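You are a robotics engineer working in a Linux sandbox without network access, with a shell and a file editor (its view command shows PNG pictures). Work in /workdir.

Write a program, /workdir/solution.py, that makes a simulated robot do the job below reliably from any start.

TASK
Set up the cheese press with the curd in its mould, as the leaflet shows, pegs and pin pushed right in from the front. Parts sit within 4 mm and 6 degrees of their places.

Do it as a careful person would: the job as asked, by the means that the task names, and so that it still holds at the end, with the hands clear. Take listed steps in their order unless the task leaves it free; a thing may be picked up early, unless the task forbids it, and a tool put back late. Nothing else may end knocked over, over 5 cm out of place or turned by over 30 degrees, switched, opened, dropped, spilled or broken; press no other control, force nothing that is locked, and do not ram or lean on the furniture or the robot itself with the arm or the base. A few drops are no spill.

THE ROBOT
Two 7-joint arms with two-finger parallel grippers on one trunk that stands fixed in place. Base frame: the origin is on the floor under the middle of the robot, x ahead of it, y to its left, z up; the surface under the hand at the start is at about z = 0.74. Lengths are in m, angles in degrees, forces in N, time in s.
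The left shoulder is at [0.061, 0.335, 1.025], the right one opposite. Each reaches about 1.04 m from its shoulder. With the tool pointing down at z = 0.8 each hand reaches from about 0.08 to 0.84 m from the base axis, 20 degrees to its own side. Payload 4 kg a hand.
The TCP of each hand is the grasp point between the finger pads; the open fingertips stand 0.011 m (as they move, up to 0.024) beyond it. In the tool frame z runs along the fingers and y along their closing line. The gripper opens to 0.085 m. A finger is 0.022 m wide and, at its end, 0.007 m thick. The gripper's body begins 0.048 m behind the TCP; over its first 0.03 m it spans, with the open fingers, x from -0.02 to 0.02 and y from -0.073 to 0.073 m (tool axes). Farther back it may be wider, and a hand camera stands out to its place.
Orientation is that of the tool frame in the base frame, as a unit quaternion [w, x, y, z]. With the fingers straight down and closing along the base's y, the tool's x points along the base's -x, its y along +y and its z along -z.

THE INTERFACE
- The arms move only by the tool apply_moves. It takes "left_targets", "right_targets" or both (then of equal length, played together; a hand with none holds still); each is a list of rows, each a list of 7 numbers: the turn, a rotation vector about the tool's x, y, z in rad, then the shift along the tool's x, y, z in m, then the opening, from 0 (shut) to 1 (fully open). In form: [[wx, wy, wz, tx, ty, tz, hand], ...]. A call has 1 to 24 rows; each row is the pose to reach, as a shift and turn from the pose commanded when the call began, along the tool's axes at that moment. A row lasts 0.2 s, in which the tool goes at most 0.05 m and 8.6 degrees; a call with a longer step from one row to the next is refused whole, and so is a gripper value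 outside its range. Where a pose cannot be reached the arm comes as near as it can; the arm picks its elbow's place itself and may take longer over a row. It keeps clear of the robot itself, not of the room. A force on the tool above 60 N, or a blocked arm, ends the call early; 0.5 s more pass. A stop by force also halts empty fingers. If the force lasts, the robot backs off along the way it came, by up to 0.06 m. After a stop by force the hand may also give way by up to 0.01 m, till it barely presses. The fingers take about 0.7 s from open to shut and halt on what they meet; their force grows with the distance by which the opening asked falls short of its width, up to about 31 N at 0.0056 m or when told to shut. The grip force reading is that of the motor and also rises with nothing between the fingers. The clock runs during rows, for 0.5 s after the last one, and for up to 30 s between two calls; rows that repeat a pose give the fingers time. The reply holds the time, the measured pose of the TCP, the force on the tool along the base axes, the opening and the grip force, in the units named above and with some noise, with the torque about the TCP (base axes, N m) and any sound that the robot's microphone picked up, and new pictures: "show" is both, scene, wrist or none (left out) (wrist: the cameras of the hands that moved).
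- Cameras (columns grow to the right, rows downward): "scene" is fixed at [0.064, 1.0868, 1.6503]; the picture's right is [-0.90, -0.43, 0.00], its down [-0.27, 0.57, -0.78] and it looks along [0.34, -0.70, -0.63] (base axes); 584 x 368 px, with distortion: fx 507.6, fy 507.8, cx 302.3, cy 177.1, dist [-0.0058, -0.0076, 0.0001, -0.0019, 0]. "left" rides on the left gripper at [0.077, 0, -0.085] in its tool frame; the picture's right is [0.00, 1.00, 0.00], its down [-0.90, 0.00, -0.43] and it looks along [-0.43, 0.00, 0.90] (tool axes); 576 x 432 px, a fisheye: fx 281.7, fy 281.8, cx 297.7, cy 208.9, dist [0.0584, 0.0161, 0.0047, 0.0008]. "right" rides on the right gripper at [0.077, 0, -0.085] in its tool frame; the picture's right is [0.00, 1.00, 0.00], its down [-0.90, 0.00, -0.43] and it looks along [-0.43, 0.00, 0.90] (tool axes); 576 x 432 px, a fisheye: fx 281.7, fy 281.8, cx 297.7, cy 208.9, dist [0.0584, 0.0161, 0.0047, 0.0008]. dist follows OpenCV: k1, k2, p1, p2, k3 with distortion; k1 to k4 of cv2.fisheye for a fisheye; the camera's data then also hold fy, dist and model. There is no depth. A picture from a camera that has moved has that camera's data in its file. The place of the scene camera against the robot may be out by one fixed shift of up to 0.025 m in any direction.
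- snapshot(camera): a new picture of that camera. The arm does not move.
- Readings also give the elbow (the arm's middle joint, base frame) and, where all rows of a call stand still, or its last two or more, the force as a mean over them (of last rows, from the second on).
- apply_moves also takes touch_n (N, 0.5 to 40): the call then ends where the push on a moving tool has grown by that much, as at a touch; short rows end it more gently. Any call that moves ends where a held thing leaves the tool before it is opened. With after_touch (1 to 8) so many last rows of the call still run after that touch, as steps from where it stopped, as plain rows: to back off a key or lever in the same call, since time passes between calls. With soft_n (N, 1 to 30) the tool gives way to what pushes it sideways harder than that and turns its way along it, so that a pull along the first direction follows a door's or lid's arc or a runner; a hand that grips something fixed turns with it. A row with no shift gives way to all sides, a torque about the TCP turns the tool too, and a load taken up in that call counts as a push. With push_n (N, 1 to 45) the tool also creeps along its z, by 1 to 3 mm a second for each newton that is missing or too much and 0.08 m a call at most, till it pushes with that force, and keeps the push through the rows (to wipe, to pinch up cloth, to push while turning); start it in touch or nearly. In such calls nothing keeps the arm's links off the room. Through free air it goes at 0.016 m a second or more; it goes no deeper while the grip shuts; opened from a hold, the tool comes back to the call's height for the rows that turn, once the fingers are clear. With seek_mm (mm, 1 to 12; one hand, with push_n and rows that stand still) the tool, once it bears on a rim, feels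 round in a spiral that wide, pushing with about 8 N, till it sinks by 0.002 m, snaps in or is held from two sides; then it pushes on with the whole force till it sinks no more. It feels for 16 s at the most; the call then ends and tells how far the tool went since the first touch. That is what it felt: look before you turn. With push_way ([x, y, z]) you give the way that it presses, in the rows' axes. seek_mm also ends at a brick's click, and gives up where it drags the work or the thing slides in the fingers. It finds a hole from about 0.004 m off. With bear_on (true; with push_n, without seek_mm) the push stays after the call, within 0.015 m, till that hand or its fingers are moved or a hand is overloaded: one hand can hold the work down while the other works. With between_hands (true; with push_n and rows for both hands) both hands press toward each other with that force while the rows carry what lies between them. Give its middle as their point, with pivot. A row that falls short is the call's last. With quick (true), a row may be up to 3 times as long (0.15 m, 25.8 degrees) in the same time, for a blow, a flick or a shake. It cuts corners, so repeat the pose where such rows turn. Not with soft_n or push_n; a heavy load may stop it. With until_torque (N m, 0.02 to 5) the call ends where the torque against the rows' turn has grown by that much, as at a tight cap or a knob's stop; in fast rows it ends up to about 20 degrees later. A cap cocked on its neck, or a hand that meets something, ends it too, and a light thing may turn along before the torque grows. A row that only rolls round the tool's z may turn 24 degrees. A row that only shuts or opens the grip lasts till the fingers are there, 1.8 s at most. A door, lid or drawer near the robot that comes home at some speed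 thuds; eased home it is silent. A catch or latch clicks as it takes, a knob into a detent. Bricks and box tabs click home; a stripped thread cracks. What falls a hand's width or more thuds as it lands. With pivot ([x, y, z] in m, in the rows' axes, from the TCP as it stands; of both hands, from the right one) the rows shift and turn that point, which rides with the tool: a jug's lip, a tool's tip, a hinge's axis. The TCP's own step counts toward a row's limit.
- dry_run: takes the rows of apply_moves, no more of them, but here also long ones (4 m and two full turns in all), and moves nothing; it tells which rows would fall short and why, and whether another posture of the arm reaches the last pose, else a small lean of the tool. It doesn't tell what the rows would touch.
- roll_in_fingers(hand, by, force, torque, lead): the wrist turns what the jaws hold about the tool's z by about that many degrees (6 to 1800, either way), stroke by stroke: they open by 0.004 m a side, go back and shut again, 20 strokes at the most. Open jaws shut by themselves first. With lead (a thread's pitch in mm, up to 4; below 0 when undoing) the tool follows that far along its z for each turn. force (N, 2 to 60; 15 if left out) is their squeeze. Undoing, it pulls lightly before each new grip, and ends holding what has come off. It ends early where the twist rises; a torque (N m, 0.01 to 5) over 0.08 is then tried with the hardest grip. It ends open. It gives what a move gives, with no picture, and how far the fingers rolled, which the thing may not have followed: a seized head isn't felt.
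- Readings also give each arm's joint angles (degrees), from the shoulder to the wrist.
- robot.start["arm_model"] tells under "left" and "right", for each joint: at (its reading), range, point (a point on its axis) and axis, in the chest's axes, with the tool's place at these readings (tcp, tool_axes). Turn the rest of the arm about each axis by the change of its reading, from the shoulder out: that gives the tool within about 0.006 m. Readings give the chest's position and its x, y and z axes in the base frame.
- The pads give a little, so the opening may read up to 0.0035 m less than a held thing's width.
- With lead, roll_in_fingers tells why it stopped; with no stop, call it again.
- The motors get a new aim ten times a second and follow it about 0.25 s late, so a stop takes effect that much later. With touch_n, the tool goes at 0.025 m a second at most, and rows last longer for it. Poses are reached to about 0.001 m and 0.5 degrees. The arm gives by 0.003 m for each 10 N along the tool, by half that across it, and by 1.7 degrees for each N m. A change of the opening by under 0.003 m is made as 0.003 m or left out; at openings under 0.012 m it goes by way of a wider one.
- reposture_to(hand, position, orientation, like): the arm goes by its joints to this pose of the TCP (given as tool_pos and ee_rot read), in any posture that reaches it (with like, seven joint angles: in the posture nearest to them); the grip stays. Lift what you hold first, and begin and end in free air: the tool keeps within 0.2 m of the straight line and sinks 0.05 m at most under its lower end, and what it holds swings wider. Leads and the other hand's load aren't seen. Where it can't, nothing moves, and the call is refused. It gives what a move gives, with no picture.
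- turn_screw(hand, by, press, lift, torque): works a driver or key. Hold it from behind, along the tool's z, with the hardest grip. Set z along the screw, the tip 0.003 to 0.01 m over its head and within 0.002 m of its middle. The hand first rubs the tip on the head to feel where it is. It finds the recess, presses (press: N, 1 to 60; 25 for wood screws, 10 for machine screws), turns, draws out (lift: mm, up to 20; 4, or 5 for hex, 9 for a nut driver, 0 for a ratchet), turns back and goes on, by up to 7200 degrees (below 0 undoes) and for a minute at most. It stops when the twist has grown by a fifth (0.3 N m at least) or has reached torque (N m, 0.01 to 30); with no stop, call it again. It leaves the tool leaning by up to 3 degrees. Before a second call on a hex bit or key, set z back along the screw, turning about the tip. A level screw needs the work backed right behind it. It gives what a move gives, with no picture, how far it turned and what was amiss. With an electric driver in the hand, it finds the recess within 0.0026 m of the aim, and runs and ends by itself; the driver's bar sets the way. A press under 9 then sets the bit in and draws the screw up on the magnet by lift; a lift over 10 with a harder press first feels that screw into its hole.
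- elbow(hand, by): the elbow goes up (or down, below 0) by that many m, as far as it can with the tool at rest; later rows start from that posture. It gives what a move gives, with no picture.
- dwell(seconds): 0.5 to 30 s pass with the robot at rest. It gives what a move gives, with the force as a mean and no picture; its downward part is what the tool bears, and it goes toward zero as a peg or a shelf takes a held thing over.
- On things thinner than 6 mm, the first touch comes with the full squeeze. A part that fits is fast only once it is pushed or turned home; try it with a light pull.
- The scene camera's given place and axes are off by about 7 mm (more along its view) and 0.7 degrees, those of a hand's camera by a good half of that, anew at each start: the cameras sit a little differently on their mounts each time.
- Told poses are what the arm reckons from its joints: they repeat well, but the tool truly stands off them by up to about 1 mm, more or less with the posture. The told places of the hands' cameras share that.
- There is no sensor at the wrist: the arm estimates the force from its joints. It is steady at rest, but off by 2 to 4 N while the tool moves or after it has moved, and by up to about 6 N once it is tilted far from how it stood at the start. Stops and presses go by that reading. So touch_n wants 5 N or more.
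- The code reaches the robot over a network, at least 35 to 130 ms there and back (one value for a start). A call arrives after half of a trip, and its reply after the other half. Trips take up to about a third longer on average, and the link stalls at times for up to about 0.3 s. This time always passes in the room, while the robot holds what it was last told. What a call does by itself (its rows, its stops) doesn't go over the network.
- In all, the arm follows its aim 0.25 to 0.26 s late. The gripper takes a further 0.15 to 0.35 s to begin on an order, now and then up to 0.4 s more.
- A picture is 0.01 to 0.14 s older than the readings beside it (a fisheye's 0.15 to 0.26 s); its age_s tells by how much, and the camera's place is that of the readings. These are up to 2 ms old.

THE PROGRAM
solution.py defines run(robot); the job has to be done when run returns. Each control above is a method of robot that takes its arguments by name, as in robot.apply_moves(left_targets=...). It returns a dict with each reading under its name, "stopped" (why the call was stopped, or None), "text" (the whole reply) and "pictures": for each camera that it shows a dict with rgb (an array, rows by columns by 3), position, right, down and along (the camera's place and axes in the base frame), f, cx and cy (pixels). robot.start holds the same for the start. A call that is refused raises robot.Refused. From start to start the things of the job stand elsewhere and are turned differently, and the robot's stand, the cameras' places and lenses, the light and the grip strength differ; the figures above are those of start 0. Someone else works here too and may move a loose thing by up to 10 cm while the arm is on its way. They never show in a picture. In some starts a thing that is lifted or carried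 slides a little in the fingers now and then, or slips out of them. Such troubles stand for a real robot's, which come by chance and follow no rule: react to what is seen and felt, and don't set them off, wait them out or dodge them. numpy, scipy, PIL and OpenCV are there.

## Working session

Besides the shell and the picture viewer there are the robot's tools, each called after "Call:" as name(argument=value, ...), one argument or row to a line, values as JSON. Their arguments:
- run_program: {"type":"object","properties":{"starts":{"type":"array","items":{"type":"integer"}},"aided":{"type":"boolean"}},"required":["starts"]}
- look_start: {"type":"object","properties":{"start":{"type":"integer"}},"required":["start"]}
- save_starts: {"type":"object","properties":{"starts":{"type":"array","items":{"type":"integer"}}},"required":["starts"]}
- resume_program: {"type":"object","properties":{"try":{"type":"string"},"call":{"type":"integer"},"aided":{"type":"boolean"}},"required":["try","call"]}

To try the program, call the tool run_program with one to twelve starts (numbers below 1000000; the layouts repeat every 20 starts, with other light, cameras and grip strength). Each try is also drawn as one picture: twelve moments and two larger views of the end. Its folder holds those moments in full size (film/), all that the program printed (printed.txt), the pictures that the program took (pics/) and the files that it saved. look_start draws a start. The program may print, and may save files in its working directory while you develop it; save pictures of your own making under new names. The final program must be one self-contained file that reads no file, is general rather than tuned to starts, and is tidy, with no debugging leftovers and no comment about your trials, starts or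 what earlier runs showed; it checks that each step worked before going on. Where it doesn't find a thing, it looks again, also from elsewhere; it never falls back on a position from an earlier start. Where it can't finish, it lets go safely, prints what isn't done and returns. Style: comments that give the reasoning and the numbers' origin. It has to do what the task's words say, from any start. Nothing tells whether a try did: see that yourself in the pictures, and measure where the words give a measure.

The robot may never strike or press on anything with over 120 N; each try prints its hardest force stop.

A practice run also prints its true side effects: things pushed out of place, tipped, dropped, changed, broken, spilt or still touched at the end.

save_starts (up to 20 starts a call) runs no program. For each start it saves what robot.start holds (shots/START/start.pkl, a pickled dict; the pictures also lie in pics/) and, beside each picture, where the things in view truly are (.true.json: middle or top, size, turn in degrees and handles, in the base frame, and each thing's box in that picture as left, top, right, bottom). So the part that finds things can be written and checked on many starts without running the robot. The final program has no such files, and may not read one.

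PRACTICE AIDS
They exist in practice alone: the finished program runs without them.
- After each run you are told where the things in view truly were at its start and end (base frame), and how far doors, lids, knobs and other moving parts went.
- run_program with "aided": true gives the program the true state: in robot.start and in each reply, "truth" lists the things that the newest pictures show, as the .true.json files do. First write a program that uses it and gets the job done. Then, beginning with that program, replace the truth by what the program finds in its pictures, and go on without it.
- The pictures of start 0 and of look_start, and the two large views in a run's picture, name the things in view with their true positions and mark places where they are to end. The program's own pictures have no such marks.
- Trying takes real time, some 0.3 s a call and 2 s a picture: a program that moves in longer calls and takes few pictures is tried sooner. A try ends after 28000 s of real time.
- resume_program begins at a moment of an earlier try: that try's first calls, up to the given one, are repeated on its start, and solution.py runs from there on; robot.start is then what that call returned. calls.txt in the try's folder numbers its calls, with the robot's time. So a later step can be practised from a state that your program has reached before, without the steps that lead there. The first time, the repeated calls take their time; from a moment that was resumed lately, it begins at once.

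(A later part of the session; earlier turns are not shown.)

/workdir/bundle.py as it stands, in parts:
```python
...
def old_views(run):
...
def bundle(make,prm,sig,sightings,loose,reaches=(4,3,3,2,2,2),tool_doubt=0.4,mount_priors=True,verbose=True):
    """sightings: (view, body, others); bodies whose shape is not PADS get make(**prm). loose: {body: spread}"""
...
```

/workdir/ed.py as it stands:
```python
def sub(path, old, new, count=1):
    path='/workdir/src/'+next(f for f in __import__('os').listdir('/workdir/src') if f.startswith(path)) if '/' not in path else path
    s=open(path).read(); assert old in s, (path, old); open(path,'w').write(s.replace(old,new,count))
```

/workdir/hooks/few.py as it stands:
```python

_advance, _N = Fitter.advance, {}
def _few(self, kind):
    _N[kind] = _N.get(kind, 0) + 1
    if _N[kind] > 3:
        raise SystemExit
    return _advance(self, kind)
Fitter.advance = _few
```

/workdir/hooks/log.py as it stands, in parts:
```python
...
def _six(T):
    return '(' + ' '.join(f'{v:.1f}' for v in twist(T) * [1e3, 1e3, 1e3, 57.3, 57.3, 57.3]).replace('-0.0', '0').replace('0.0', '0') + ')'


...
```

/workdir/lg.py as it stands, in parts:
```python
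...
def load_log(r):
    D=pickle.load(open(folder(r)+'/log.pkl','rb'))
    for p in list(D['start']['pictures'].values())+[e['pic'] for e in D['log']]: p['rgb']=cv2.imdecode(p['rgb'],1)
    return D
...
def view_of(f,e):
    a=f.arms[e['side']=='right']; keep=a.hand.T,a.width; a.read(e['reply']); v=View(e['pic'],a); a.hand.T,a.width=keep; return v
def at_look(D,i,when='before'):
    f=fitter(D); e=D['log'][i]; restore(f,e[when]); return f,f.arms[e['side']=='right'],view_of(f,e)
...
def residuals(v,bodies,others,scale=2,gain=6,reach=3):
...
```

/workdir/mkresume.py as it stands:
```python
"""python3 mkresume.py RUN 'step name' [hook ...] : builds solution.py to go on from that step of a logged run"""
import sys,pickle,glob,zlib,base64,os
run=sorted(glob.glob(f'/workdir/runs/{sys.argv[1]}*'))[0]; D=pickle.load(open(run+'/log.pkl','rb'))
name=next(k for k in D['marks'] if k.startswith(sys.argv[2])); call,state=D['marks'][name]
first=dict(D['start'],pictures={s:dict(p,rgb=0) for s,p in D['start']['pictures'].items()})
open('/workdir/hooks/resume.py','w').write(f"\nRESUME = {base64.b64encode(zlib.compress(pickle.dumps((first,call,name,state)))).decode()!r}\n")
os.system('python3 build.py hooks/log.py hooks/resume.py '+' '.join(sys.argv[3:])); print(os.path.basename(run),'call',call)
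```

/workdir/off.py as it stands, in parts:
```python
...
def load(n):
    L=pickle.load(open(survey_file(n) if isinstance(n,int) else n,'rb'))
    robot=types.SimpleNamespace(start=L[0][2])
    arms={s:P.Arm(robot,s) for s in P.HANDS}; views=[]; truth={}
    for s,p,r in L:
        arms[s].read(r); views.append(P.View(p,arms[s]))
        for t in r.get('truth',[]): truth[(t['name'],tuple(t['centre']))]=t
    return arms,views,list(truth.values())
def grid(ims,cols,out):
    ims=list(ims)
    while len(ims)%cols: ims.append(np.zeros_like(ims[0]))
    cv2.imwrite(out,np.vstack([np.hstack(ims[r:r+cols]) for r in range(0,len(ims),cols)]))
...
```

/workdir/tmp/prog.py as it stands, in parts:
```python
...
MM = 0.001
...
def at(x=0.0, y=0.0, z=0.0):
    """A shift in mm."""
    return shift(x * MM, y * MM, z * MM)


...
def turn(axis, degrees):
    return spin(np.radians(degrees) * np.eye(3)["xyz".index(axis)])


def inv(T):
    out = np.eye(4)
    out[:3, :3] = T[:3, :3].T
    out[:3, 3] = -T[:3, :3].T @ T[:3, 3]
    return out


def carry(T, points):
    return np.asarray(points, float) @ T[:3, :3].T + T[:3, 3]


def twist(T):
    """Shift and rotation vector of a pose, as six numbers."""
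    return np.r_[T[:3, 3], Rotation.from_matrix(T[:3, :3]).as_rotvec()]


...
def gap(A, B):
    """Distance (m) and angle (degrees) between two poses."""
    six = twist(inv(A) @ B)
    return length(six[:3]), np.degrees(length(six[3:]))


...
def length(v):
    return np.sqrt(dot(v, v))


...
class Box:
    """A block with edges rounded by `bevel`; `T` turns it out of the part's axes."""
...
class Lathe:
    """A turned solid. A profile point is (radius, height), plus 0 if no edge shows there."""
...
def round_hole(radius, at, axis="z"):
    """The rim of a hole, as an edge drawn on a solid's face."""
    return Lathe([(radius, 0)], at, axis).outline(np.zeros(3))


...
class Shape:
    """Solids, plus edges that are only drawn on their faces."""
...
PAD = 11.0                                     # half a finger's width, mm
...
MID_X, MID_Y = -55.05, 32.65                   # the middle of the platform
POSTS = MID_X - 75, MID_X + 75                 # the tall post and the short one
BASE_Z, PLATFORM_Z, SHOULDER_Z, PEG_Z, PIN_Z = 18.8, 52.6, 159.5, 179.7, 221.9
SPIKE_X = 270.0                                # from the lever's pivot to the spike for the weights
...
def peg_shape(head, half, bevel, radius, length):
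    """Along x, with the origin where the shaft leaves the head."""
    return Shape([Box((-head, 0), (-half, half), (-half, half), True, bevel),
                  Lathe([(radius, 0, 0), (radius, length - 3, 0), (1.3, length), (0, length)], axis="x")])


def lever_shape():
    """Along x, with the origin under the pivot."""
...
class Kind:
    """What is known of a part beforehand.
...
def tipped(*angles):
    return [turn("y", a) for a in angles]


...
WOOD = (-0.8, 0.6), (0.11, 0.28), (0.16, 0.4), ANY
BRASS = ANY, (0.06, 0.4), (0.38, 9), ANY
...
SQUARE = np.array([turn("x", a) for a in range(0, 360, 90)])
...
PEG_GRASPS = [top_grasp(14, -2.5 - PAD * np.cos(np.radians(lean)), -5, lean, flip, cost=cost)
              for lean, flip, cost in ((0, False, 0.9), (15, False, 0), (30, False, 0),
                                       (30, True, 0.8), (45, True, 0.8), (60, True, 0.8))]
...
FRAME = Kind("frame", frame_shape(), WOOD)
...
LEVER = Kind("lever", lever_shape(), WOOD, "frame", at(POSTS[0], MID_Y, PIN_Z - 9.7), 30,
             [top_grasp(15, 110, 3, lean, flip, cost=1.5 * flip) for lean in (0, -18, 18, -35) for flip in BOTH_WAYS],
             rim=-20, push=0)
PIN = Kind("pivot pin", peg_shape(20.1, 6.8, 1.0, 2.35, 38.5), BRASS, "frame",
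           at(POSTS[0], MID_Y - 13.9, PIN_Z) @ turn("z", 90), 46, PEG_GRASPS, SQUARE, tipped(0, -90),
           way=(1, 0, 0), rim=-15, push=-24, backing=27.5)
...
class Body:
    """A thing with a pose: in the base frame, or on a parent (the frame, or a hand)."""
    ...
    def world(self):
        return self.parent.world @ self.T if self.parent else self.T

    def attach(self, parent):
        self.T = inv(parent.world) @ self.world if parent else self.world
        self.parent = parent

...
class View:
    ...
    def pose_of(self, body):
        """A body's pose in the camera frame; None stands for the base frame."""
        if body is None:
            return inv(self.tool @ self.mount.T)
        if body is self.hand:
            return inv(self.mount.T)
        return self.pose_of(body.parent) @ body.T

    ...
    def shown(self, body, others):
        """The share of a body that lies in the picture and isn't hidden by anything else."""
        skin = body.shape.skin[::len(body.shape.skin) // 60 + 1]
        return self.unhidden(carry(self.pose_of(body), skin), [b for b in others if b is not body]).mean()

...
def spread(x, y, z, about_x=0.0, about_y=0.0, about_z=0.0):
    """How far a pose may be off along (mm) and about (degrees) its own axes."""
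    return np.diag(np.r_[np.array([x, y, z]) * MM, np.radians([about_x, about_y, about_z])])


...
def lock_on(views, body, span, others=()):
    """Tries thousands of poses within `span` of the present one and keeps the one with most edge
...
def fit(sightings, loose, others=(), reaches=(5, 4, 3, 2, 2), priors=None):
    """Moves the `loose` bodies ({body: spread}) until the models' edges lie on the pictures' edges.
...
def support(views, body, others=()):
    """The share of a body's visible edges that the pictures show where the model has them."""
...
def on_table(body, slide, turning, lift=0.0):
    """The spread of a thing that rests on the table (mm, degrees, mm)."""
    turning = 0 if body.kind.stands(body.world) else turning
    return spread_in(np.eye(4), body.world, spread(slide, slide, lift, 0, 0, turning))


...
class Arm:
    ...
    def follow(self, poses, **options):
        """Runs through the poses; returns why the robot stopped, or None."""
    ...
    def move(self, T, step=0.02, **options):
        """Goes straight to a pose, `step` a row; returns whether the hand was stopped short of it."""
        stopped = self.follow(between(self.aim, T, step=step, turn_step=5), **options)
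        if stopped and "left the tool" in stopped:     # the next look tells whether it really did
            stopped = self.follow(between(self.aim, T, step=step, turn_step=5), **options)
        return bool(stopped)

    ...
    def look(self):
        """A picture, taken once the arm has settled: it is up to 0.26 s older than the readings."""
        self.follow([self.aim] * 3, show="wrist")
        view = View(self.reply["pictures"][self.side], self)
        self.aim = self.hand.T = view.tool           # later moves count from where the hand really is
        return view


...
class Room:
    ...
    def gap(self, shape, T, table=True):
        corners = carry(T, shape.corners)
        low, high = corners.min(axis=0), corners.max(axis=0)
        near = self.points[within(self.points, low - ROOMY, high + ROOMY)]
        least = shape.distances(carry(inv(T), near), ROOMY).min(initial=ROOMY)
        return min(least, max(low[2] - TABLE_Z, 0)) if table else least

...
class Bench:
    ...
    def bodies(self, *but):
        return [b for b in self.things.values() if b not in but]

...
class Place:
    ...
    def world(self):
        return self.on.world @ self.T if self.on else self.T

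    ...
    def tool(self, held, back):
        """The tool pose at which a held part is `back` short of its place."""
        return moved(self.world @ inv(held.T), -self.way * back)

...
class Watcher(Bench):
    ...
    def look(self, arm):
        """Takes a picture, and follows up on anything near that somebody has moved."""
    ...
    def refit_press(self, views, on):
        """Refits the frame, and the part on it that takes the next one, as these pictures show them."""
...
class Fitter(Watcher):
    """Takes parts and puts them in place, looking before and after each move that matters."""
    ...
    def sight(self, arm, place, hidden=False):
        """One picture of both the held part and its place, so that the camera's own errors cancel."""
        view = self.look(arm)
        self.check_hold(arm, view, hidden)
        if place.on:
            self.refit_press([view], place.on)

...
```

View /workdir/tmp/b.png

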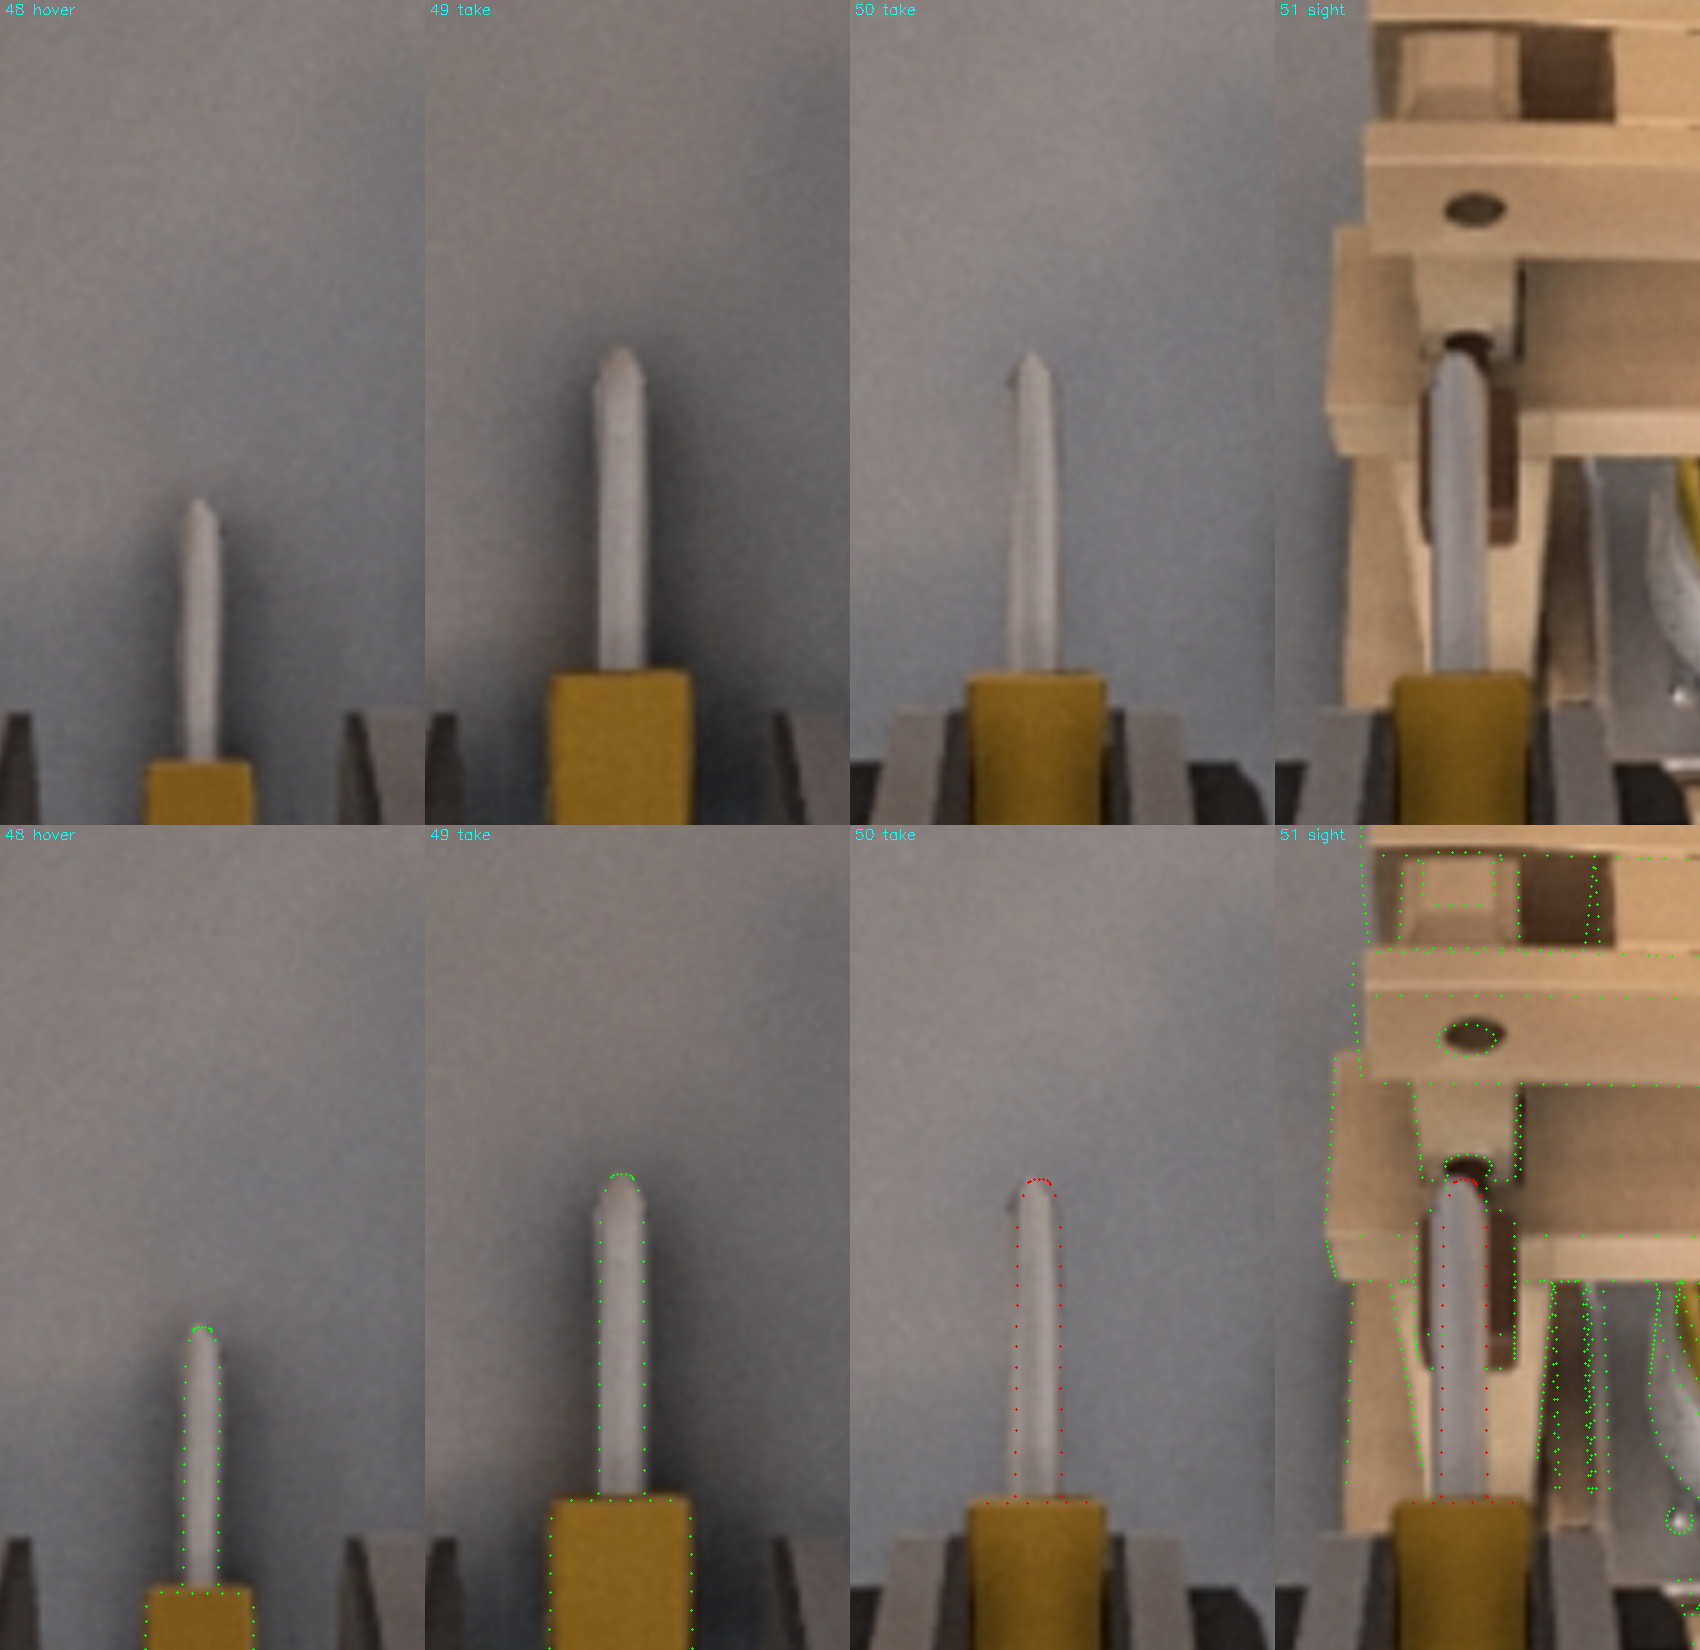

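```bash
cd /workdir && export OMP_NUM_THREADS=1 OPENBLAS_NUM_THREADS=1 PYTHONPATH=$PYTHONPATH:/workdir && python3 - <<'E'
from lg import *
D=load_log('037')
f0,a0,v0=at_look(D,50,'after'); hold=f0.things[PIN].T
fr=at_look(D,52,'after')[0].things[FRAME].world
s=np.array([1e3]*3+[57.3]*3)
for i in range(51,68):
    f,a,v=at_look(D,i,'after')
    P=inv(fr@PIN.seat)@v.tool@hold
    cam=(inv(fr@PIN.seat)@v.tool@a.mount.T)[:3,3]*1e3
    tip=carry(P,(0.0385,0,0))*1e3
    r=D['log'][i]['reply']
    print(i,'tip(x from cheek face)',(tip-[0.3,0,0]).round(1),'pitch',round(twist(P)[4]*57.3,1),'cam',cam.round(0),'F',r['left_force'],r['left_torque'])
E
```

```text
51 tip(x from cheek face) [-20.7  -0.9   2. ] pitch -0.1 cam [-96.  -5. 141.] F [-0.5, -0.4, -0.5] [0.39, 0.07, 0.2]
52 tip(x from cheek face) [-7.7  0.2 -0.2] pitch -0.0 cam [-83.  -3. 139.] F [-1.1, -0.2, -1.5] [0.33, -0.1, -0.02]
53 tip(x from cheek face) [12.  -0.9 -0.1] pitch 0.2 cam [-63.  -4. 139.] F [-7.2, 0.0, 0.1] [0.27, -0.07, 0.01]
54 tip(x from cheek face) [ 6.9 -0.9 -1.8] pitch 0.4 cam [-68.  -4. 138.] F [-6.1, -1.2, -0.9] [0.37, 0.08, 0.09]
55 tip(x from cheek face) [ 0.4  1.6 -7.9] pitch 6.3 cam [-59.   0. 139.] F [-4.0, 0.1, 0.4] [0.11, 0.03, 0.08]
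56 tip(x from cheek face) [-7.2  0.9 -9.3] pitch 6.8 cam [-66.  -2. 138.] F [-0.2, 0.2, 0.1] [0.22, 0.28, 0.02]
57 tip(x from cheek face) [ 0.6 -0.3 -8.7] pitch 6.8 cam [-58.  -3. 139.] F [-1.5, -0.1, -0.5] [0.24, -0.11, 0.17]
58 tip(x from cheek face) [-4.4 -0.3 -8.9] pitch 6.8 cam [-63.  -3. 138.] F [-0.5, -0.5, -1.0] [0.29, -0.13, 0.14]
59 tip(x from cheek face) [ -8.3   0.1 -17.8] pitch 10.1 cam [-58.  -2. 133.] F [-0.6, -0.8, 0.2] [0.28, 0.0, 0.17]
60 tip(x from cheek face) [  6.4   0.9 -16.7] pitch 8.0 cam [-49.  -3. 132.] F [-1.4, -1.4, -0.8] [0.33, -0.04, 0.24]
61 tip(x from cheek face) [  1.8   0.3 -17.1] pitch 8.0 cam [-54.  -3. 132.] F [-0.6, -1.8, -1.2] [0.43, 0.08, 0.2]
62 tip(x from cheek face) [ -7.6   0.1 -15.6] pitch 8.0 cam [-63.  -3. 133.] F [-0.5, -1.6, -1.8] [0.42, -0.01, 0.15]
63 tip(x from cheek face) [  6.5  -0.6 -15. ] pitch 7.5 cam [-50.  -4. 133.] F [-1.7, -1.4, 0.5] [0.4, -0.08, 0.19]
64 tip(x from cheek face) [  2.1  -0.8 -15.5] pitch 7.5 cam [-54.  -4. 133.] F [-0.7, -1.4, -0.3] [0.34, -0.03, 0.18]
65 tip(x from cheek face) [ -8.1   0.1 -15.9] pitch 8.1 cam [-63.  -3. 133.] F [-1.2, -1.4, 0.4] [0.39, -0.02, 0.24]
66 tip(x from cheek face) [ 10.9   1.8 -15.1] pitch 7.9 cam [-45.  -2. 133.] F [-7.0, -0.6, 2.3] [0.42, 0.12, 0.23]
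67 tip(x from cheek face) [  6.6   2.  -16.3] pitch 8.1 cam [-48.  -2. 132.] F [-6.3, -0.9, -0.6] [0.33, 0.12, 0.09]
```

```bash
cd /workdir && export OMP_NUM_THREADS=1 OPENBLAS_NUM_THREADS=1 PYTHONPATH=$PYTHONPATH:/workdir && cat > tmp/q2.py <<'E'
from lg import *
D=load_log('037'); s=np.array([1e3]*3+[57.3]*3)
f,a,v=at_look(D,52,'after')
lv=f.things[LEVER]; fr=f.things[FRAME]; f.things.pop(PIN)
for idx in ([45],[45,46,47],[46,47],[51],[52],[51,52],[45,46,47,51,52],[69,70],[69,70,71,72],[71],[72]):
    vs=[view_of(f,D['log'][i]) for i in idx]
    out=[]
    for T0 in (LEVER.seat, LEVER.seat@at(0,0,2.2)@turn('y',2.25)):
        f.refit_press(vs,fr)
        lv.T=T0
        fit([(v,lv) for v in vs],{lv:spread(2,0.4,3,0.7,2,1)},f.bodies(lv),(6,4,3,2,2,2))
        out.append(f"{(twist(inv(LEVER.seat)@lv.T)*s).round(1)} {support(vs,lv,f.bodies(lv)):.2f}")
    print(idx,*out)
vs=[view_of(f,D['log'][i]) for i in (46,47,51,52,71,72)]
f.refit_press(vs,fr); fit([(v,lv) for v in vs[:4]],{lv:spread(2,0.4,3,0.7,2,1)},f.bodies(lv),(6,4,3,2,2,2))
grid([residuals(v,[lv],f.bodies(),2)[0:500,200:1100] for v in vs],2,'tmp/a.png')
E
python3 tmp/q2.py
```

```text
[45] [ 0.1 -0.   1.7  0.2  1.3 -0.1] 0.65 [-0.1  0.   3.9  0.2  2.8 -0.1] 0.69
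[45, 46, 47] [ 0.3 -0.2  1.9  0.5  1.5 -0. ] 0.70 [ 0.3 -0.2  2.2  0.5  1.7 -0. ] 0.70
[46, 47] [ 0.3 -0.3  2.1  0.4  1.6  0. ] 0.70 [ 1.7 -0.3  3.   0.4  2.1  0.1] 0.74
[51] [ 1.6 -0.   1.3 -0.2  0.5 -0.7] 0.66 [ 1.5 -0.1  1.6  0.3  1.9  0. ] 0.77
[52] [ 0.5  0.   1.5 -0.1  1.3 -0.2] 0.66 [ 1.5 -0.   1.7  0.3  1.9 -0. ] 0.75
[51, 52] [ 1.5  0.   1.2 -0.3  0.7 -0.6] 0.66 [ 1.4 -0.   1.6  0.4  1.9  0. ] 0.76
[45, 46, 47, 51, 52] [ 0.4 -0.2  1.7  0.1  1.5  0. ] 0.67 [ 1.5 -0.1  1.8  0.5  1.9  0. ] 0.75
[69, 70] [ 1.2  0.3  1.7  0.3  1.6 -0.1] 0.69 [ 1.6  0.2  2.4  0.3  2.  -0.1] 0.69
[69, 70, 71, 72] [0.4 0.2 1.8 0.2 1.4 0. ] 0.64 [0.7 0.2 2.  0.2 1.7 0. ] 0.63
[71] [ 0.8 -0.1  0.5  0.2  0.3  0.3] 0.68 [0.5 0.  1.4 0.  1.3 0.1] 0.66
[72] [0.4 0.2 0.6 0.3 0.7 0.2] 0.44 [-0.   0.2  3.   0.1  2.8  0.3] 0.53
```

View /workdir/tmp/a.png

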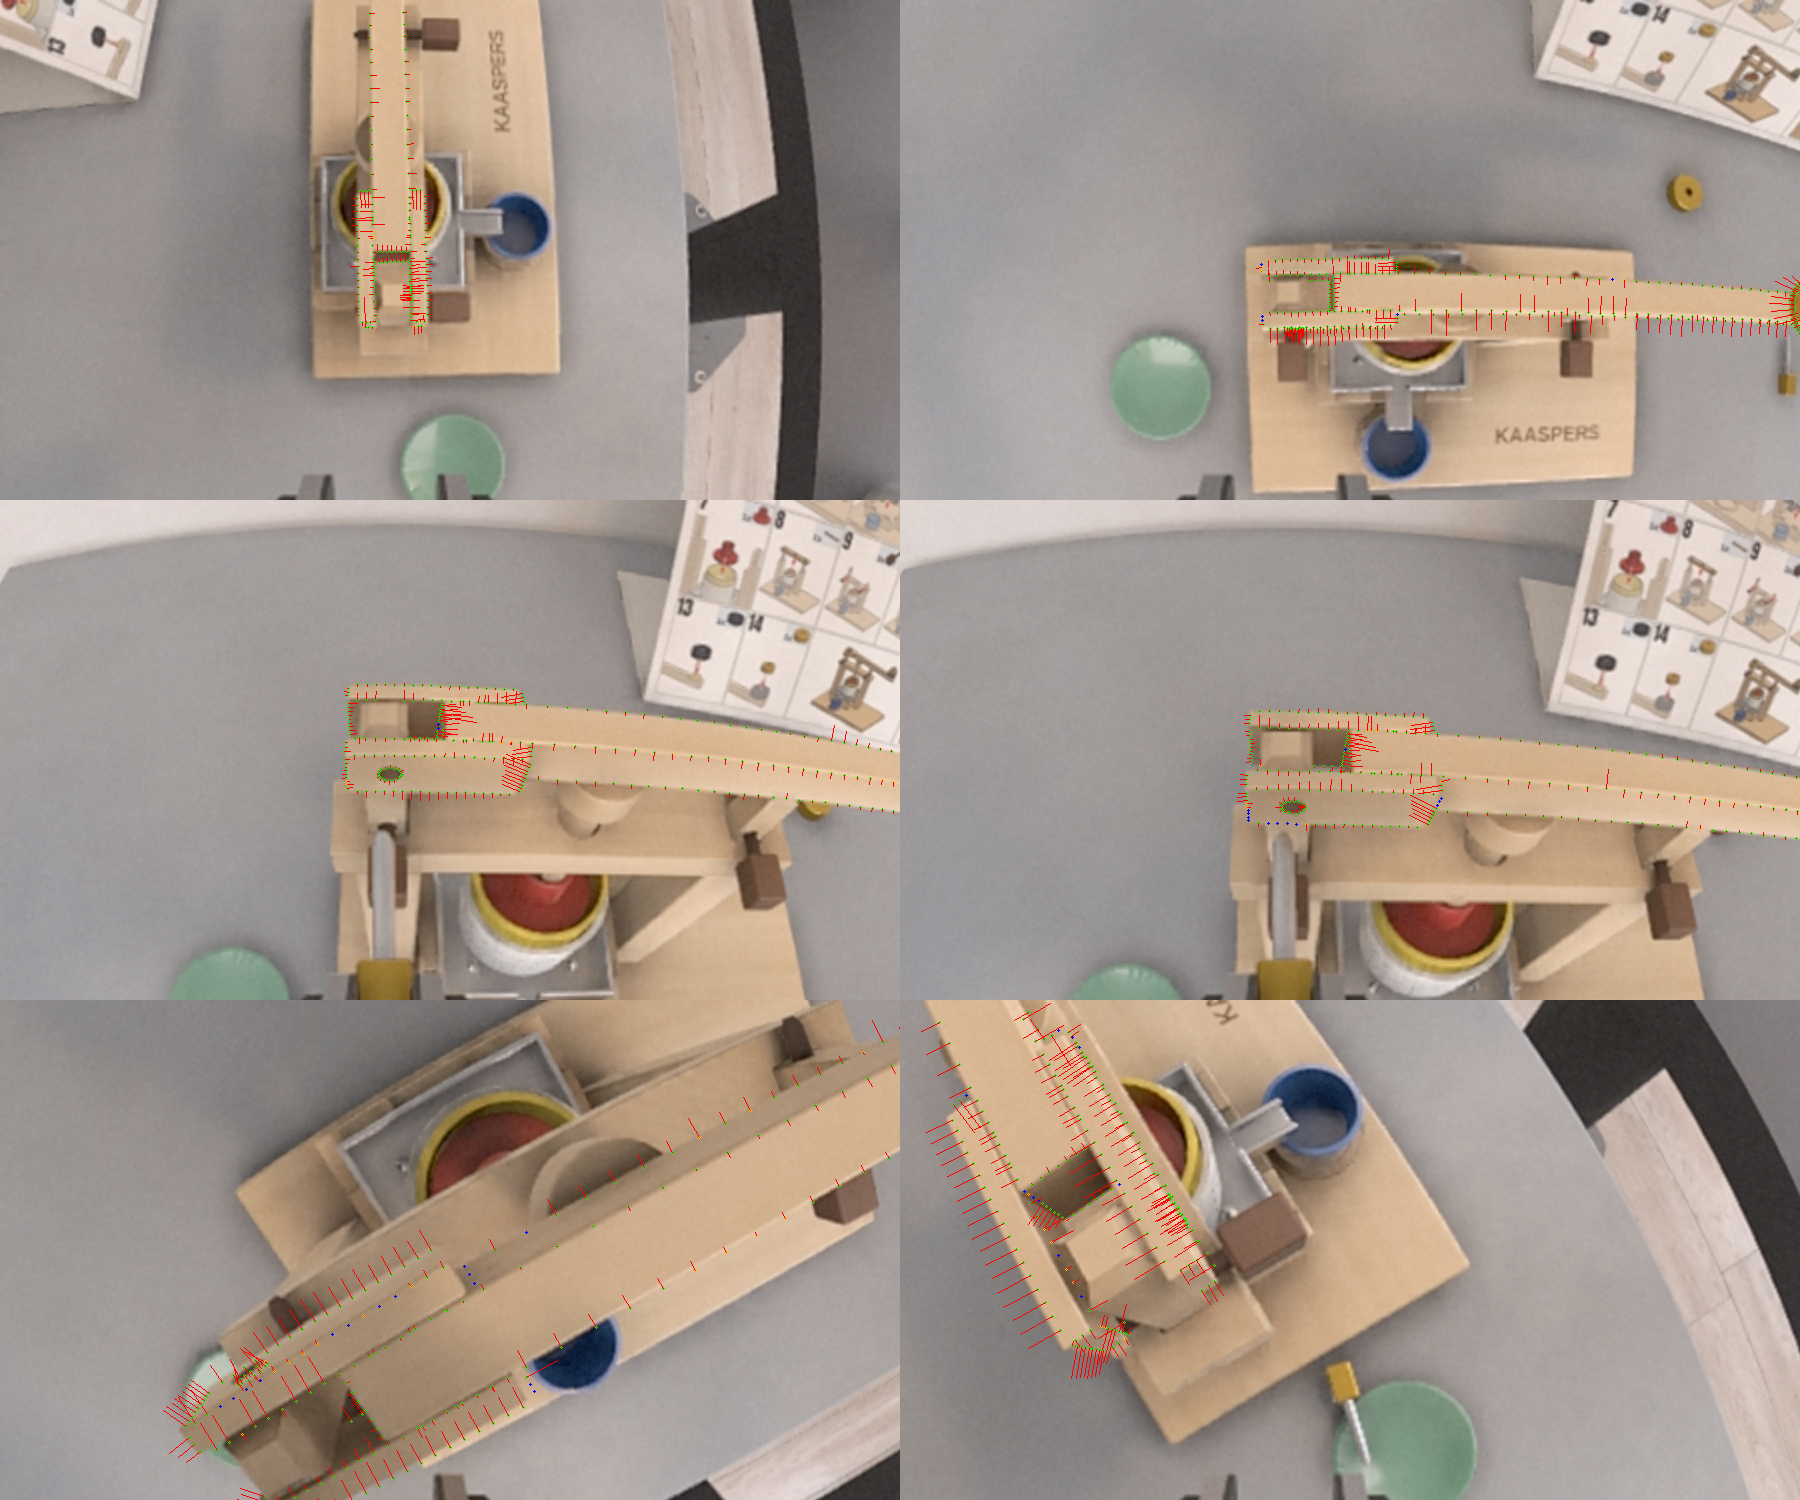

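```bash
cd /workdir && cat bundle.py; cat tmp/b3.py | head -40
```

```text
"""Fits a shape's dimensions, together with poses and camera mounts, to many views."""
from lg import *
def old_views(run):
    S=pickle.load(open(f'runs/{run}/shots.pkl','rb')); arms={s:types.SimpleNamespace(hand=Body(),mount=Body(T=MOUNT),width=85) for s in HANDS}; out=[]
    for i,q in enumerate(S):
        a=arms[q.get('hand') or ('left' if i<27 else 'right')]; a.hand.T=shift(*q['tool'][0]) if 'tool' in q else shift(*q['read'][q['hand']+'_tool_pos'])
        out.append(View(q,a))
    for a in arms.values():
        own=[v for v in out if v.hand is a.hand][:6]; pads=Body(PADS,parent=a.hand)
        lock_on(own,pads,spread_in(MOUNT,np.eye(4),spread(13,13,20))); a.mount.T,pads.T=inv(pads.T)@MOUNT,np.eye(4)
        fit([(v,pads) for v in own],{a.mount:spread(4,4,6,.5,.5,.5)},priors={a.mount:MOUNT})
    return out
def bundle(make,prm,sig,sightings,loose,reaches=(4,3,3,2,2,2),tool_doubt=0.4,mount_priors=True,verbose=True):
    """sightings: (view, body, others); bodies whose shape is not PADS get make(**prm). loose: {body: spread}"""
    names=[k for k in prm if sig.get(k,sig['*'])>0]; p0=dict(prm); prm=dict(prm)
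    views=list({id(v):v for v,_,_ in sightings}.values()); tools={id(v):v.tool.copy() for v in views}
    bodies=list(loose); isM=lambda b: any(b is v.mount for v in views)
    pri={b:(MOUNT if isM(b) else b.T) for b in bodies}
    n=len(names); x=np.zeros(n+6*len(bodies)+3*len(views))
    for k,b in enumerate(bodies): x[n+6*k:n+6*k+6]=np.linalg.lstsq(loose[b],twist(inv(pri[b])@b.T),rcond=1e-6)[0]
    for reach in reaches:
        shape=make(**prm); dshapes=[make(**{**prm,k:prm[k]+1e-4}) for k in names]
        for v,b,o in sightings:
            if b.shape is not PADS: b.shape=shape
        H,g=np.eye(len(x)),-x.copy(); res=[]
        for v,b,others in sightings:
            T=v.pose_of(b); eye=inv(T)[:3,3]; P0,tan=b.shape.outline(eye); pts=carry(T,P0); tan=tan@T[:3,:3].T
            keep=length(np.cross(unit(pts),tan))>0.3
            keep[keep]=v.unhidden(pts[keep],[b]+[o for o in others if o is not b],fingers=b.shape is not PADS)
            if keep.sum()<3: continue
            pts,tan=pts[keep],tan[keep]; pix=v.project(pts); al=unit(v.project(pts+1e-4*tan)-pix); nr=np.c_[-al[:,1],al[:,0]]
            off,con=v.search(pix,nr,reach)
            pull=np.stack([((v.project(pts+1e-5*e)-pix)*nr).sum(1)/1e-5 for e in np.eye(3)],1)
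            J=np.zeros((len(pts),len(x)))
            if b.shape is not PADS:
                for k,(nm,ds) in enumerate(zip(names,dshapes)):
                    P1=ds.outline(eye)[0]
                    if len(P1)==len(P0): J[:,k]=(((P1-P0)[keep]@T[:3,:3].T)*pull).sum(1)/1e-4*sig.get(nm,sig['*'])
            for k,bb in enumerate(bodies):
                if bb is v.mount: J[:,n+6*k:n+6*k+6]=-np.c_[pull,np.cross(pts,pull)]@loose[bb]
                elif bb in b.chain():
                    Tb=v.pose_of(bb); loc=pull@Tb[:3,:3]; J[:,n+6*k:n+6*k+6]=np.c_[loc,np.cross(carry(inv(Tb),pts),loc)]@loose[bb]
            if v.hand not in b.chain():
                k=n+6*len(bodies)+3*[id(u) for u in views].index(id(v)); J[:,k:k+3]=-(pull@v.pose_of(None)[:3,:3])*tool_doubt*MM
            w=np.clip(con/7,0,1)**2/(1+(off/(0.35*reach))**2)**2/(1.0+(0.15*MM*length(pull))**2)
            H+=J.T@(J*w[:,None]); g+=J.T@(w*off); res.append((np.sum(w*off**2),w.sum()))
        x=x+np.linalg.solve(H,g)
        for k,nm in enumerate(names): prm[nm]=p0[nm]+x[k]*sig.get(nm,sig['*'])
        for k,b in enumerate(bodies): b.T=pri[b]@untwist(loose[b]@x[n+6*k:n+6*k+6])
        for k,v in enumerate(views): v.tool=moved(tools[id(v)],x[n+6*len(bodies)+3*k:][:3]*tool_doubt*MM)
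    sd=np.sqrt(np.diag(np.linalg.inv(H)))
    if verbose: print(' '.join(f"{k}={prm[k]:.2f}({sd[i]*sig.get(k,sig['*']):.2f})" for i,k in enumerate(names)),'rms',np.sqrt(np.sum(res,0)[0]/np.sum(res,0)[1]).round(3),
                      'tool off',np.abs(x[n+6*len(bodies):]).mean().round(2)*tool_doubt)
    return prm
def frame(bx,by,bz,bb,mx,my,px,py,pz,pb,ro,ri,rz,ry,du,qx,qy,sz,qb,tx,ty,tb,t1,t2,ch,tw,ci,co,cz,cl,c0,c1,di,do,cb,hr,hz,hz2):
    S=[Box((-bx,bx),(-by,by),(0,bz),True,bb),Box((mx-px,mx+px),(my-py,my+py),(bz,pz),False,pb),Lathe([(ro,bz,0),(ro,rz),(ri,rz),(ri,bz,0)],(mx,ry,0))]; M=[]
    for s,top,holes in ((-1,t1,(hz,hz2)),(1,t2,(hz,))):
        x=mx+s*du
        S+=[Box((x-qx,x+qx),(my-qy,my+qy),(bz,sz),False,qb),Box((x-tx,x+tx),(my-ty,my+ty),(sz,top-ch),False,tb),Box((x-tw,x+tw),(my-tw,my+tw),(top-0.5,top),False),
            Box((mx+s*ci,mx+s*co),(my-cl,my+cl),(pz,cz),False,cb)]
        for t in (-1,1):
            S.append(Box((mx+s*c0,mx+s*c1),(my+t*di,my+t*do),(pz,cz),False,cb)); M+=[round_hole(hr,(x,my+t*ty,z),'y') for z in holes]
    return Shape(S,M)
FR=dict(bx=165,by=97.5,bz=19.5,bb=2,mx=-55,my=32.6,px=58,py=58,pz=53.5,pb=1.5,ro=28.8,ri=23.4,rz=24.7,ry=-59,du=75,qx=13,qy=16.6,sz=159.5,qb=1.5,tx=7,ty=7,tb=0.3,t1=236,t2=208.5,ch=4,tw=4.1,
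        ci=50.5,co=57,cz=58,cl=30,c0=20.7,c1=44.3,di=50.5,do=57,cb=0.5,hr=3.42,hz=179.7,hz2=222)
from bundle import *
def fol(R,h,r,H,ri,rf,zf):
    return Shape([Lathe([(0,0),(R,0),(R,h),(r,h,0),(r,H),(ri,H),(rf,zf),(0,zf)])])
D=load_log('029'); f=fitter(D); restore(f,D['log'][7]['after'])
V=[view_of(f,D['log'][i]) for i in (6,7)]; b=f.things[FOLLOWER]; loose={b:on_table(b,2,3,0.3)}
S=[(v,b,[]) for v in V]
b7=Body(b.shape,b.T.copy(),None,b.kind); vs=[v for v in old_views('007_start0') if v.shown(b7,[])>0.8 and length(v.pose_of(b7)[:3,3])<0.33]
lock_on(vs[:6],b7,on_table(b7,3,3)); loose[b7]=on_table(b7,2,3,0.3); S+=[(v,b7,[]) for v in vs]; print(len(S))
p=bundle(fol,dict(R=27.7,h=6.3,r=13.05,H=33.3,ri=11.5,rf=9,zf=29.5),{'*':0.7},S,loose,(5,4,3,3,2,2))
ims=[]
for v,bb,o in sorted(S,key=lambda s:length(s[0].pose_of(s[1])[:3,3]))[:4]:
    im=np.pad(residuals(v,[bb],[],4,3),((300,300),(300,300),(0,0))); c=v.project(carry(v.pose_of(bb),bb.shape.middle))*4+300
    ims.append(im[int(c[1])-225:int(c[1])+225,int(c[0])-225:int(c[0])+225])
cv2.imwrite('tmp/a.png',np.hstack(ims))
```

```bash
cd /workdir && export OMP_NUM_THREADS=1 OPENBLAS_NUM_THREADS=1 PYTHONPATH=$PYTHONPATH:/workdir && cat > tmp/b4.py <<'E'
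from bundle import *
def lev(b0,b1,w,h,dr,dz,sx,sr,sh,c0,c1,cw,hr,hz,bv):
    S=[Box((b0,b1),(-w,w),(0,h),True,bv),Lathe([(0,h),(dr,h),(dr,dz),(sr,dz,0),(sr,sh-3.5,0),(1.5,sh),(0,sh)],(sx,0,0))]
    S+=[Box((c0,c1),(s*w,s*cw),(0,h),True,bv) for s in (-1,1)]
    return Shape(S,[round_hole(hr,(0,y,hz),'y') for y in (-cw,-w,w,cw)])
D=load_log('037'); s=np.array([1e3]*3+[57.3]*3); S=[]; loose={}
f,a,v=at_look(D,52,'after'); lv=f.things[LEVER]; fr=f.things[FRAME]; pin=f.things.pop(PIN)
lv.T=LEVER.seat@at(1.5,0,1.8)@turn('y',1.9); loose[lv]=spread(2,.4,2,.5,1,1)
S+=[(view_of(f,D['log'][i]),lv,f.bodies()+([pin] if i>50 else [])) for i in (45,46,47,51,52)]
f,a,v=at_look(D,71,'after'); lv2=f.things[LEVER]; lv2.T=LEVER.seat@at(1,0.2,1.8)@turn('y',1.9); loose[lv2]=spread(2,.4,2,.5,1,1)
S+=[(view_of(f,D['log'][i]),lv2,f.bodies()) for i in (69,70,71,72)]
f,a,v=at_look(D,40,'after'); lv3=f.things[LEVER]; lv3.attach(None); lv3.T=at_look(D,40,'before')[0].things[LEVER].T; loose[lv3]=on_table(lv3,2,1,0.3)
S+=[(view_of(f,D['log'][i]),lv3,f.bodies()) for i in (39,40)]
k,T=[x for x in pickle.load(open('tmp/world0.pkl','rb'))[1] if x[0]=='lever'][0]
b7=Body(LEVER.shape,T,None,LEVER); vs=[v for v in old_views('007_start0') if v.shown(b7,[])>0.4 and length(carry(v.pose_of(b7),b7.shape.middle))<0.33]
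lock_on(vs[:6],b7,on_table(b7,3,1)); loose[b7]=on_table(b7,2,1,0.3); S+=[(v,b7,[]) for v in vs]; print(len(S))
p=bundle(lev,dict(b0=16.5,b1=292,w=7.5,h=19,dr=14.9,dz=22.3,sx=270,sr=3.1,sh=63.5,c0=-13,c1=40,cw=13.6,hr=3.45,hz=9.7,bv=0.5),{'*':0.8},S,loose,(5,4,3,3,2,2))
for b in (lv,lv2): print((twist(inv(LEVER.seat)@b.T)*s).round(1))
f,a,v=at_look(D,50,'after'); pin=f.things[PIN]
def peg(head,half,bevel,r,L,c,t): return Shape([Box((-head,0),(-half,half),(-half,half),True,bevel),Lathe([(r,0,0),(r,L-c,0),(t,L),(0,L)],axis='x')])
S=[(view_of(f,D['log'][i]),pin,[]) for i in (51,52,53,55,56,57,58,60,61,63,64,66)]; loose={pin:spread(.5,.3,.5,.5,.5,.5)}
f,a,v=at_look(D,72,'after'); 
bundle(peg,dict(head=20.1,half=6.8,bevel=1,r=2.85,L=38.5,c=3.5,t=1.0),{'*':0.5},S,loose,(3,3,2,2,2))
print((twist(inv(at_look(D,50,'after')[0].things[PIN].T)@pin.T)*s).round(2),[round(support([v],pin),2) for v,_,_ in S], support([view_of(at_look(D,50,'after')[0],D['log'][50])],pin))
E
python3 tmp/b4.py
```

```text
14
b0=16.12(0.18) b1=291.99(0.37) w=7.58(0.02) h=19.29(0.17) dr=14.83(0.09) dz=21.89(0.34) sx=269.98(0.33) sr=3.20(0.13) sh=63.01(0.47) c0=-12.84(0.18) c1=39.97(0.19) cw=13.63(0.04) hr=3.52(0.14) hz=10.09(0.28) bv=0.29(0.10) rms 0.266 tool off 0.132
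[ 1.4 -0.   1.9  0.5  1.9  0. ]
[ 1.1  0.3  1.7  0.2  1.7 -0. ]
head=20.63(0.19) half=6.27(0.06) bevel=-0.16(0.38) r=3.10(0.04) L=38.08(0.29) c=3.40(0.35) t=0.87(0.26) rms 0.256 tool off 0.0
[ 0.35  0.26  0.05 -0.25 -0.75  0.16] [np.float64(0.74), np.float64(0.71), np.float64(0.65), np.float64(0.76), np.float64(0.73), np.float64(0.76), np.float64(0.75), np.float64(0.69), np.float64(0.74), np.float64(0.65), np.float64(0.76), np.float64(0.6)] 0.5157821339099739
```

```bash
cd /workdir && export OMP_NUM_THREADS=1 OPENBLAS_NUM_THREADS=1 PYTHONPATH=$PYTHONPATH:/workdir && cat > tmp/e.py <<'E'
from ed import sub
sub('b','''    solids = [Box((15.5, 292), (-7.5, 7.5), (0, 19)),
              Lathe([(0, 19), (14.9, 19), (14.9, 22.3), (3.1, 22.3, 0), (3.1, 60, 0), (1.5, 63.5), (0, 63.5)],
                    (SPIKE_X, 0, 0))]
    solids += [Box((-13, 41), (s * 7.5, s * 13.6), (0, 19)) for s in (-1, 1)]
    return Shape(solids, [round_hole(3.45, (0, y, 9.7), "y") for y in (-13.6, -7.5, 7.5, 13.6)])''',
'''    solids = [Box((16.1, 292), (-7.55, 7.55), (0, 19.3), True, 0.3),
              Lathe([(0, 19.3), (14.9, 19.3), (14.9, 22.2), (3.2, 22.2, 0), (3.2, 60, 0), (1.5, 63.3), (0, 63.3)],
                    (SPIKE_X, 0, 0))]
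    solids += [Box((-12.9, 40), (s * 7.55, s * 13.6), (0, 19.3), True, 0.3) for s in (-1, 1)]
    return Shape(solids, [round_hole(3.5, (0, y, 10), "y") for y in (-13.6, -7.55, 7.55, 13.6)])''')
sub('b','''(radius, length - 3, 0), (1.3, length)''','''(radius, length - 3.2, 0), (1.1, length)''')
sub('b','''LEVER = Kind("lever", lever_shape(), WOOD, "frame", at(POSTS[0], MID_Y, PIN_Z - 9.7), 30,''',
'''# Until it is pinned, the lever rests on the plunger and the short post, with its fork 2 mm high.
PINNED = at(POSTS[0], MID_Y, PIN_Z - 10) @ turn("y", 0.7)
LEVER = Kind("lever", lever_shape(), WOOD, "frame", at(POSTS[0], MID_Y, PIN_Z - 8) @ turn("y", 1.9), 30,''')
sub('b','''             rim=-20, push=0)
PIN = Kind("pivot pin", peg_shape(20.1, 6.8, 1.0, 2.35, 38.5), BRASS, "frame",
           at(POSTS[0], MID_Y - 13.9, PIN_Z) @ turn("z", 90), 46, PEG_GRASPS, SQUARE, tipped(0, -90),
           way=(1, 0, 0), rim=-15, push=-24, backing=27.5)''','''             rim=-20, push=0, play=(1.2, 0.25, 1, 0.3, 0.6, 0.5))
PIN = Kind("pivot pin", peg_shape(20.3, 6.8, 1.0, 3.0, 38.4), BRASS, "lever", at(0, -13.9, 10) @ turn("z", 90), 46,
           PEG_GRASPS, SQUARE, tipped(0, -90), way=(1, 0, 0), rim=-15, push=-24, backing=27.5)''')
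sub('b','''backing=0, yaws=(0, 360)):''','''backing=0, yaws=(0, 360),
                 play=(0.7, 0.7, 0.3, 0.2, 0.2, 0.5)):''')
sub('b','''self.rim, self.push, self.backing, self.yaws = rim, push, backing, yaws''','''self.rim, self.push, self.backing, self.yaws, self.play = rim, push, backing, yaws, play''')
sub('h','''            doubt = spread(0.7, 0.7, 0.3, 0.2, 0.2, 0 if on.kind.round else 0.5)
            fit([(view, on) for view in views], {on: doubt}, self.bodies(on), (3, 2, 2))''','''            doubt = spread(*on.kind.play[:5], 0 if on.kind.round else on.kind.play[5])
            fit([(view, on) for view in views], {on: doubt}, self.bodies(on), (4, 3, 2, 2))''')
sub('g','ASIDE = PAD + 3.5 ','ASIDE = PAD + 4.5 ')
sub('g','(5, -5, 20, -20, 35','(20, -20, 35')
sub('e','''        self.last_joint =''','''        self.force = np.array(reply[self.side + "_force"])
        self.last_joint =''')
E
python3 tmp/e.py; cat > hooks/creep.py <<'E'

_ins0 = Fitter.insert
def _creep(self, arm, place, nudge):
    body = arm.held
    if not (place.on and body.kind.backing):
        return _ins0(self, arm, place, nudge)
    for _ in range(3):
        arm.move(place.tool(body, place.travel))
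        self.sight(arm, place)
        print('on', _six(inv(place.on.kind.seat) @ place.on.T) if place.on.parent else '', end=' ')
        if gap(arm.aim, place.tool(body, place.travel))[0] < 0.5 * MM:
            break
    def step(short):
        arm.follow([place.tool(body, short * MM)] * 2)
        R = place.on.world[:3, :3]
        f = R.T @ arm.force
        print(f"\n{short:.0f}>{(place.tool(body, 0) - arm.hand.T)[:3, 3] @ place.way * 1e3:.1f}", f, [l for l in arm.reply['text'].splitlines() if 'heard' in l] or '', end='')
        return -f[1]
    short = body.kind.travel - 4
    f0, n = step(short), 0
    while n < 3 and short > 0:
        short -= 1 if short > 20 else 2
        if body.kind is PIN and short == 33:
            place.on.T = PINNED
        n = n + 1 if step(short) - f0 > 3 else 0
    arm.look()
    for k in (1, 2, 3, 4, 5, 6, 4, 2, 0):
        step(short + k)
    arm.look()
    return True
Fitter.insert = _creep
E
python3 mkresume.py 037 lever hooks/few.py hooks/creep.py
```

```text
solution.py 1908 lines
037_start1 call 354
```

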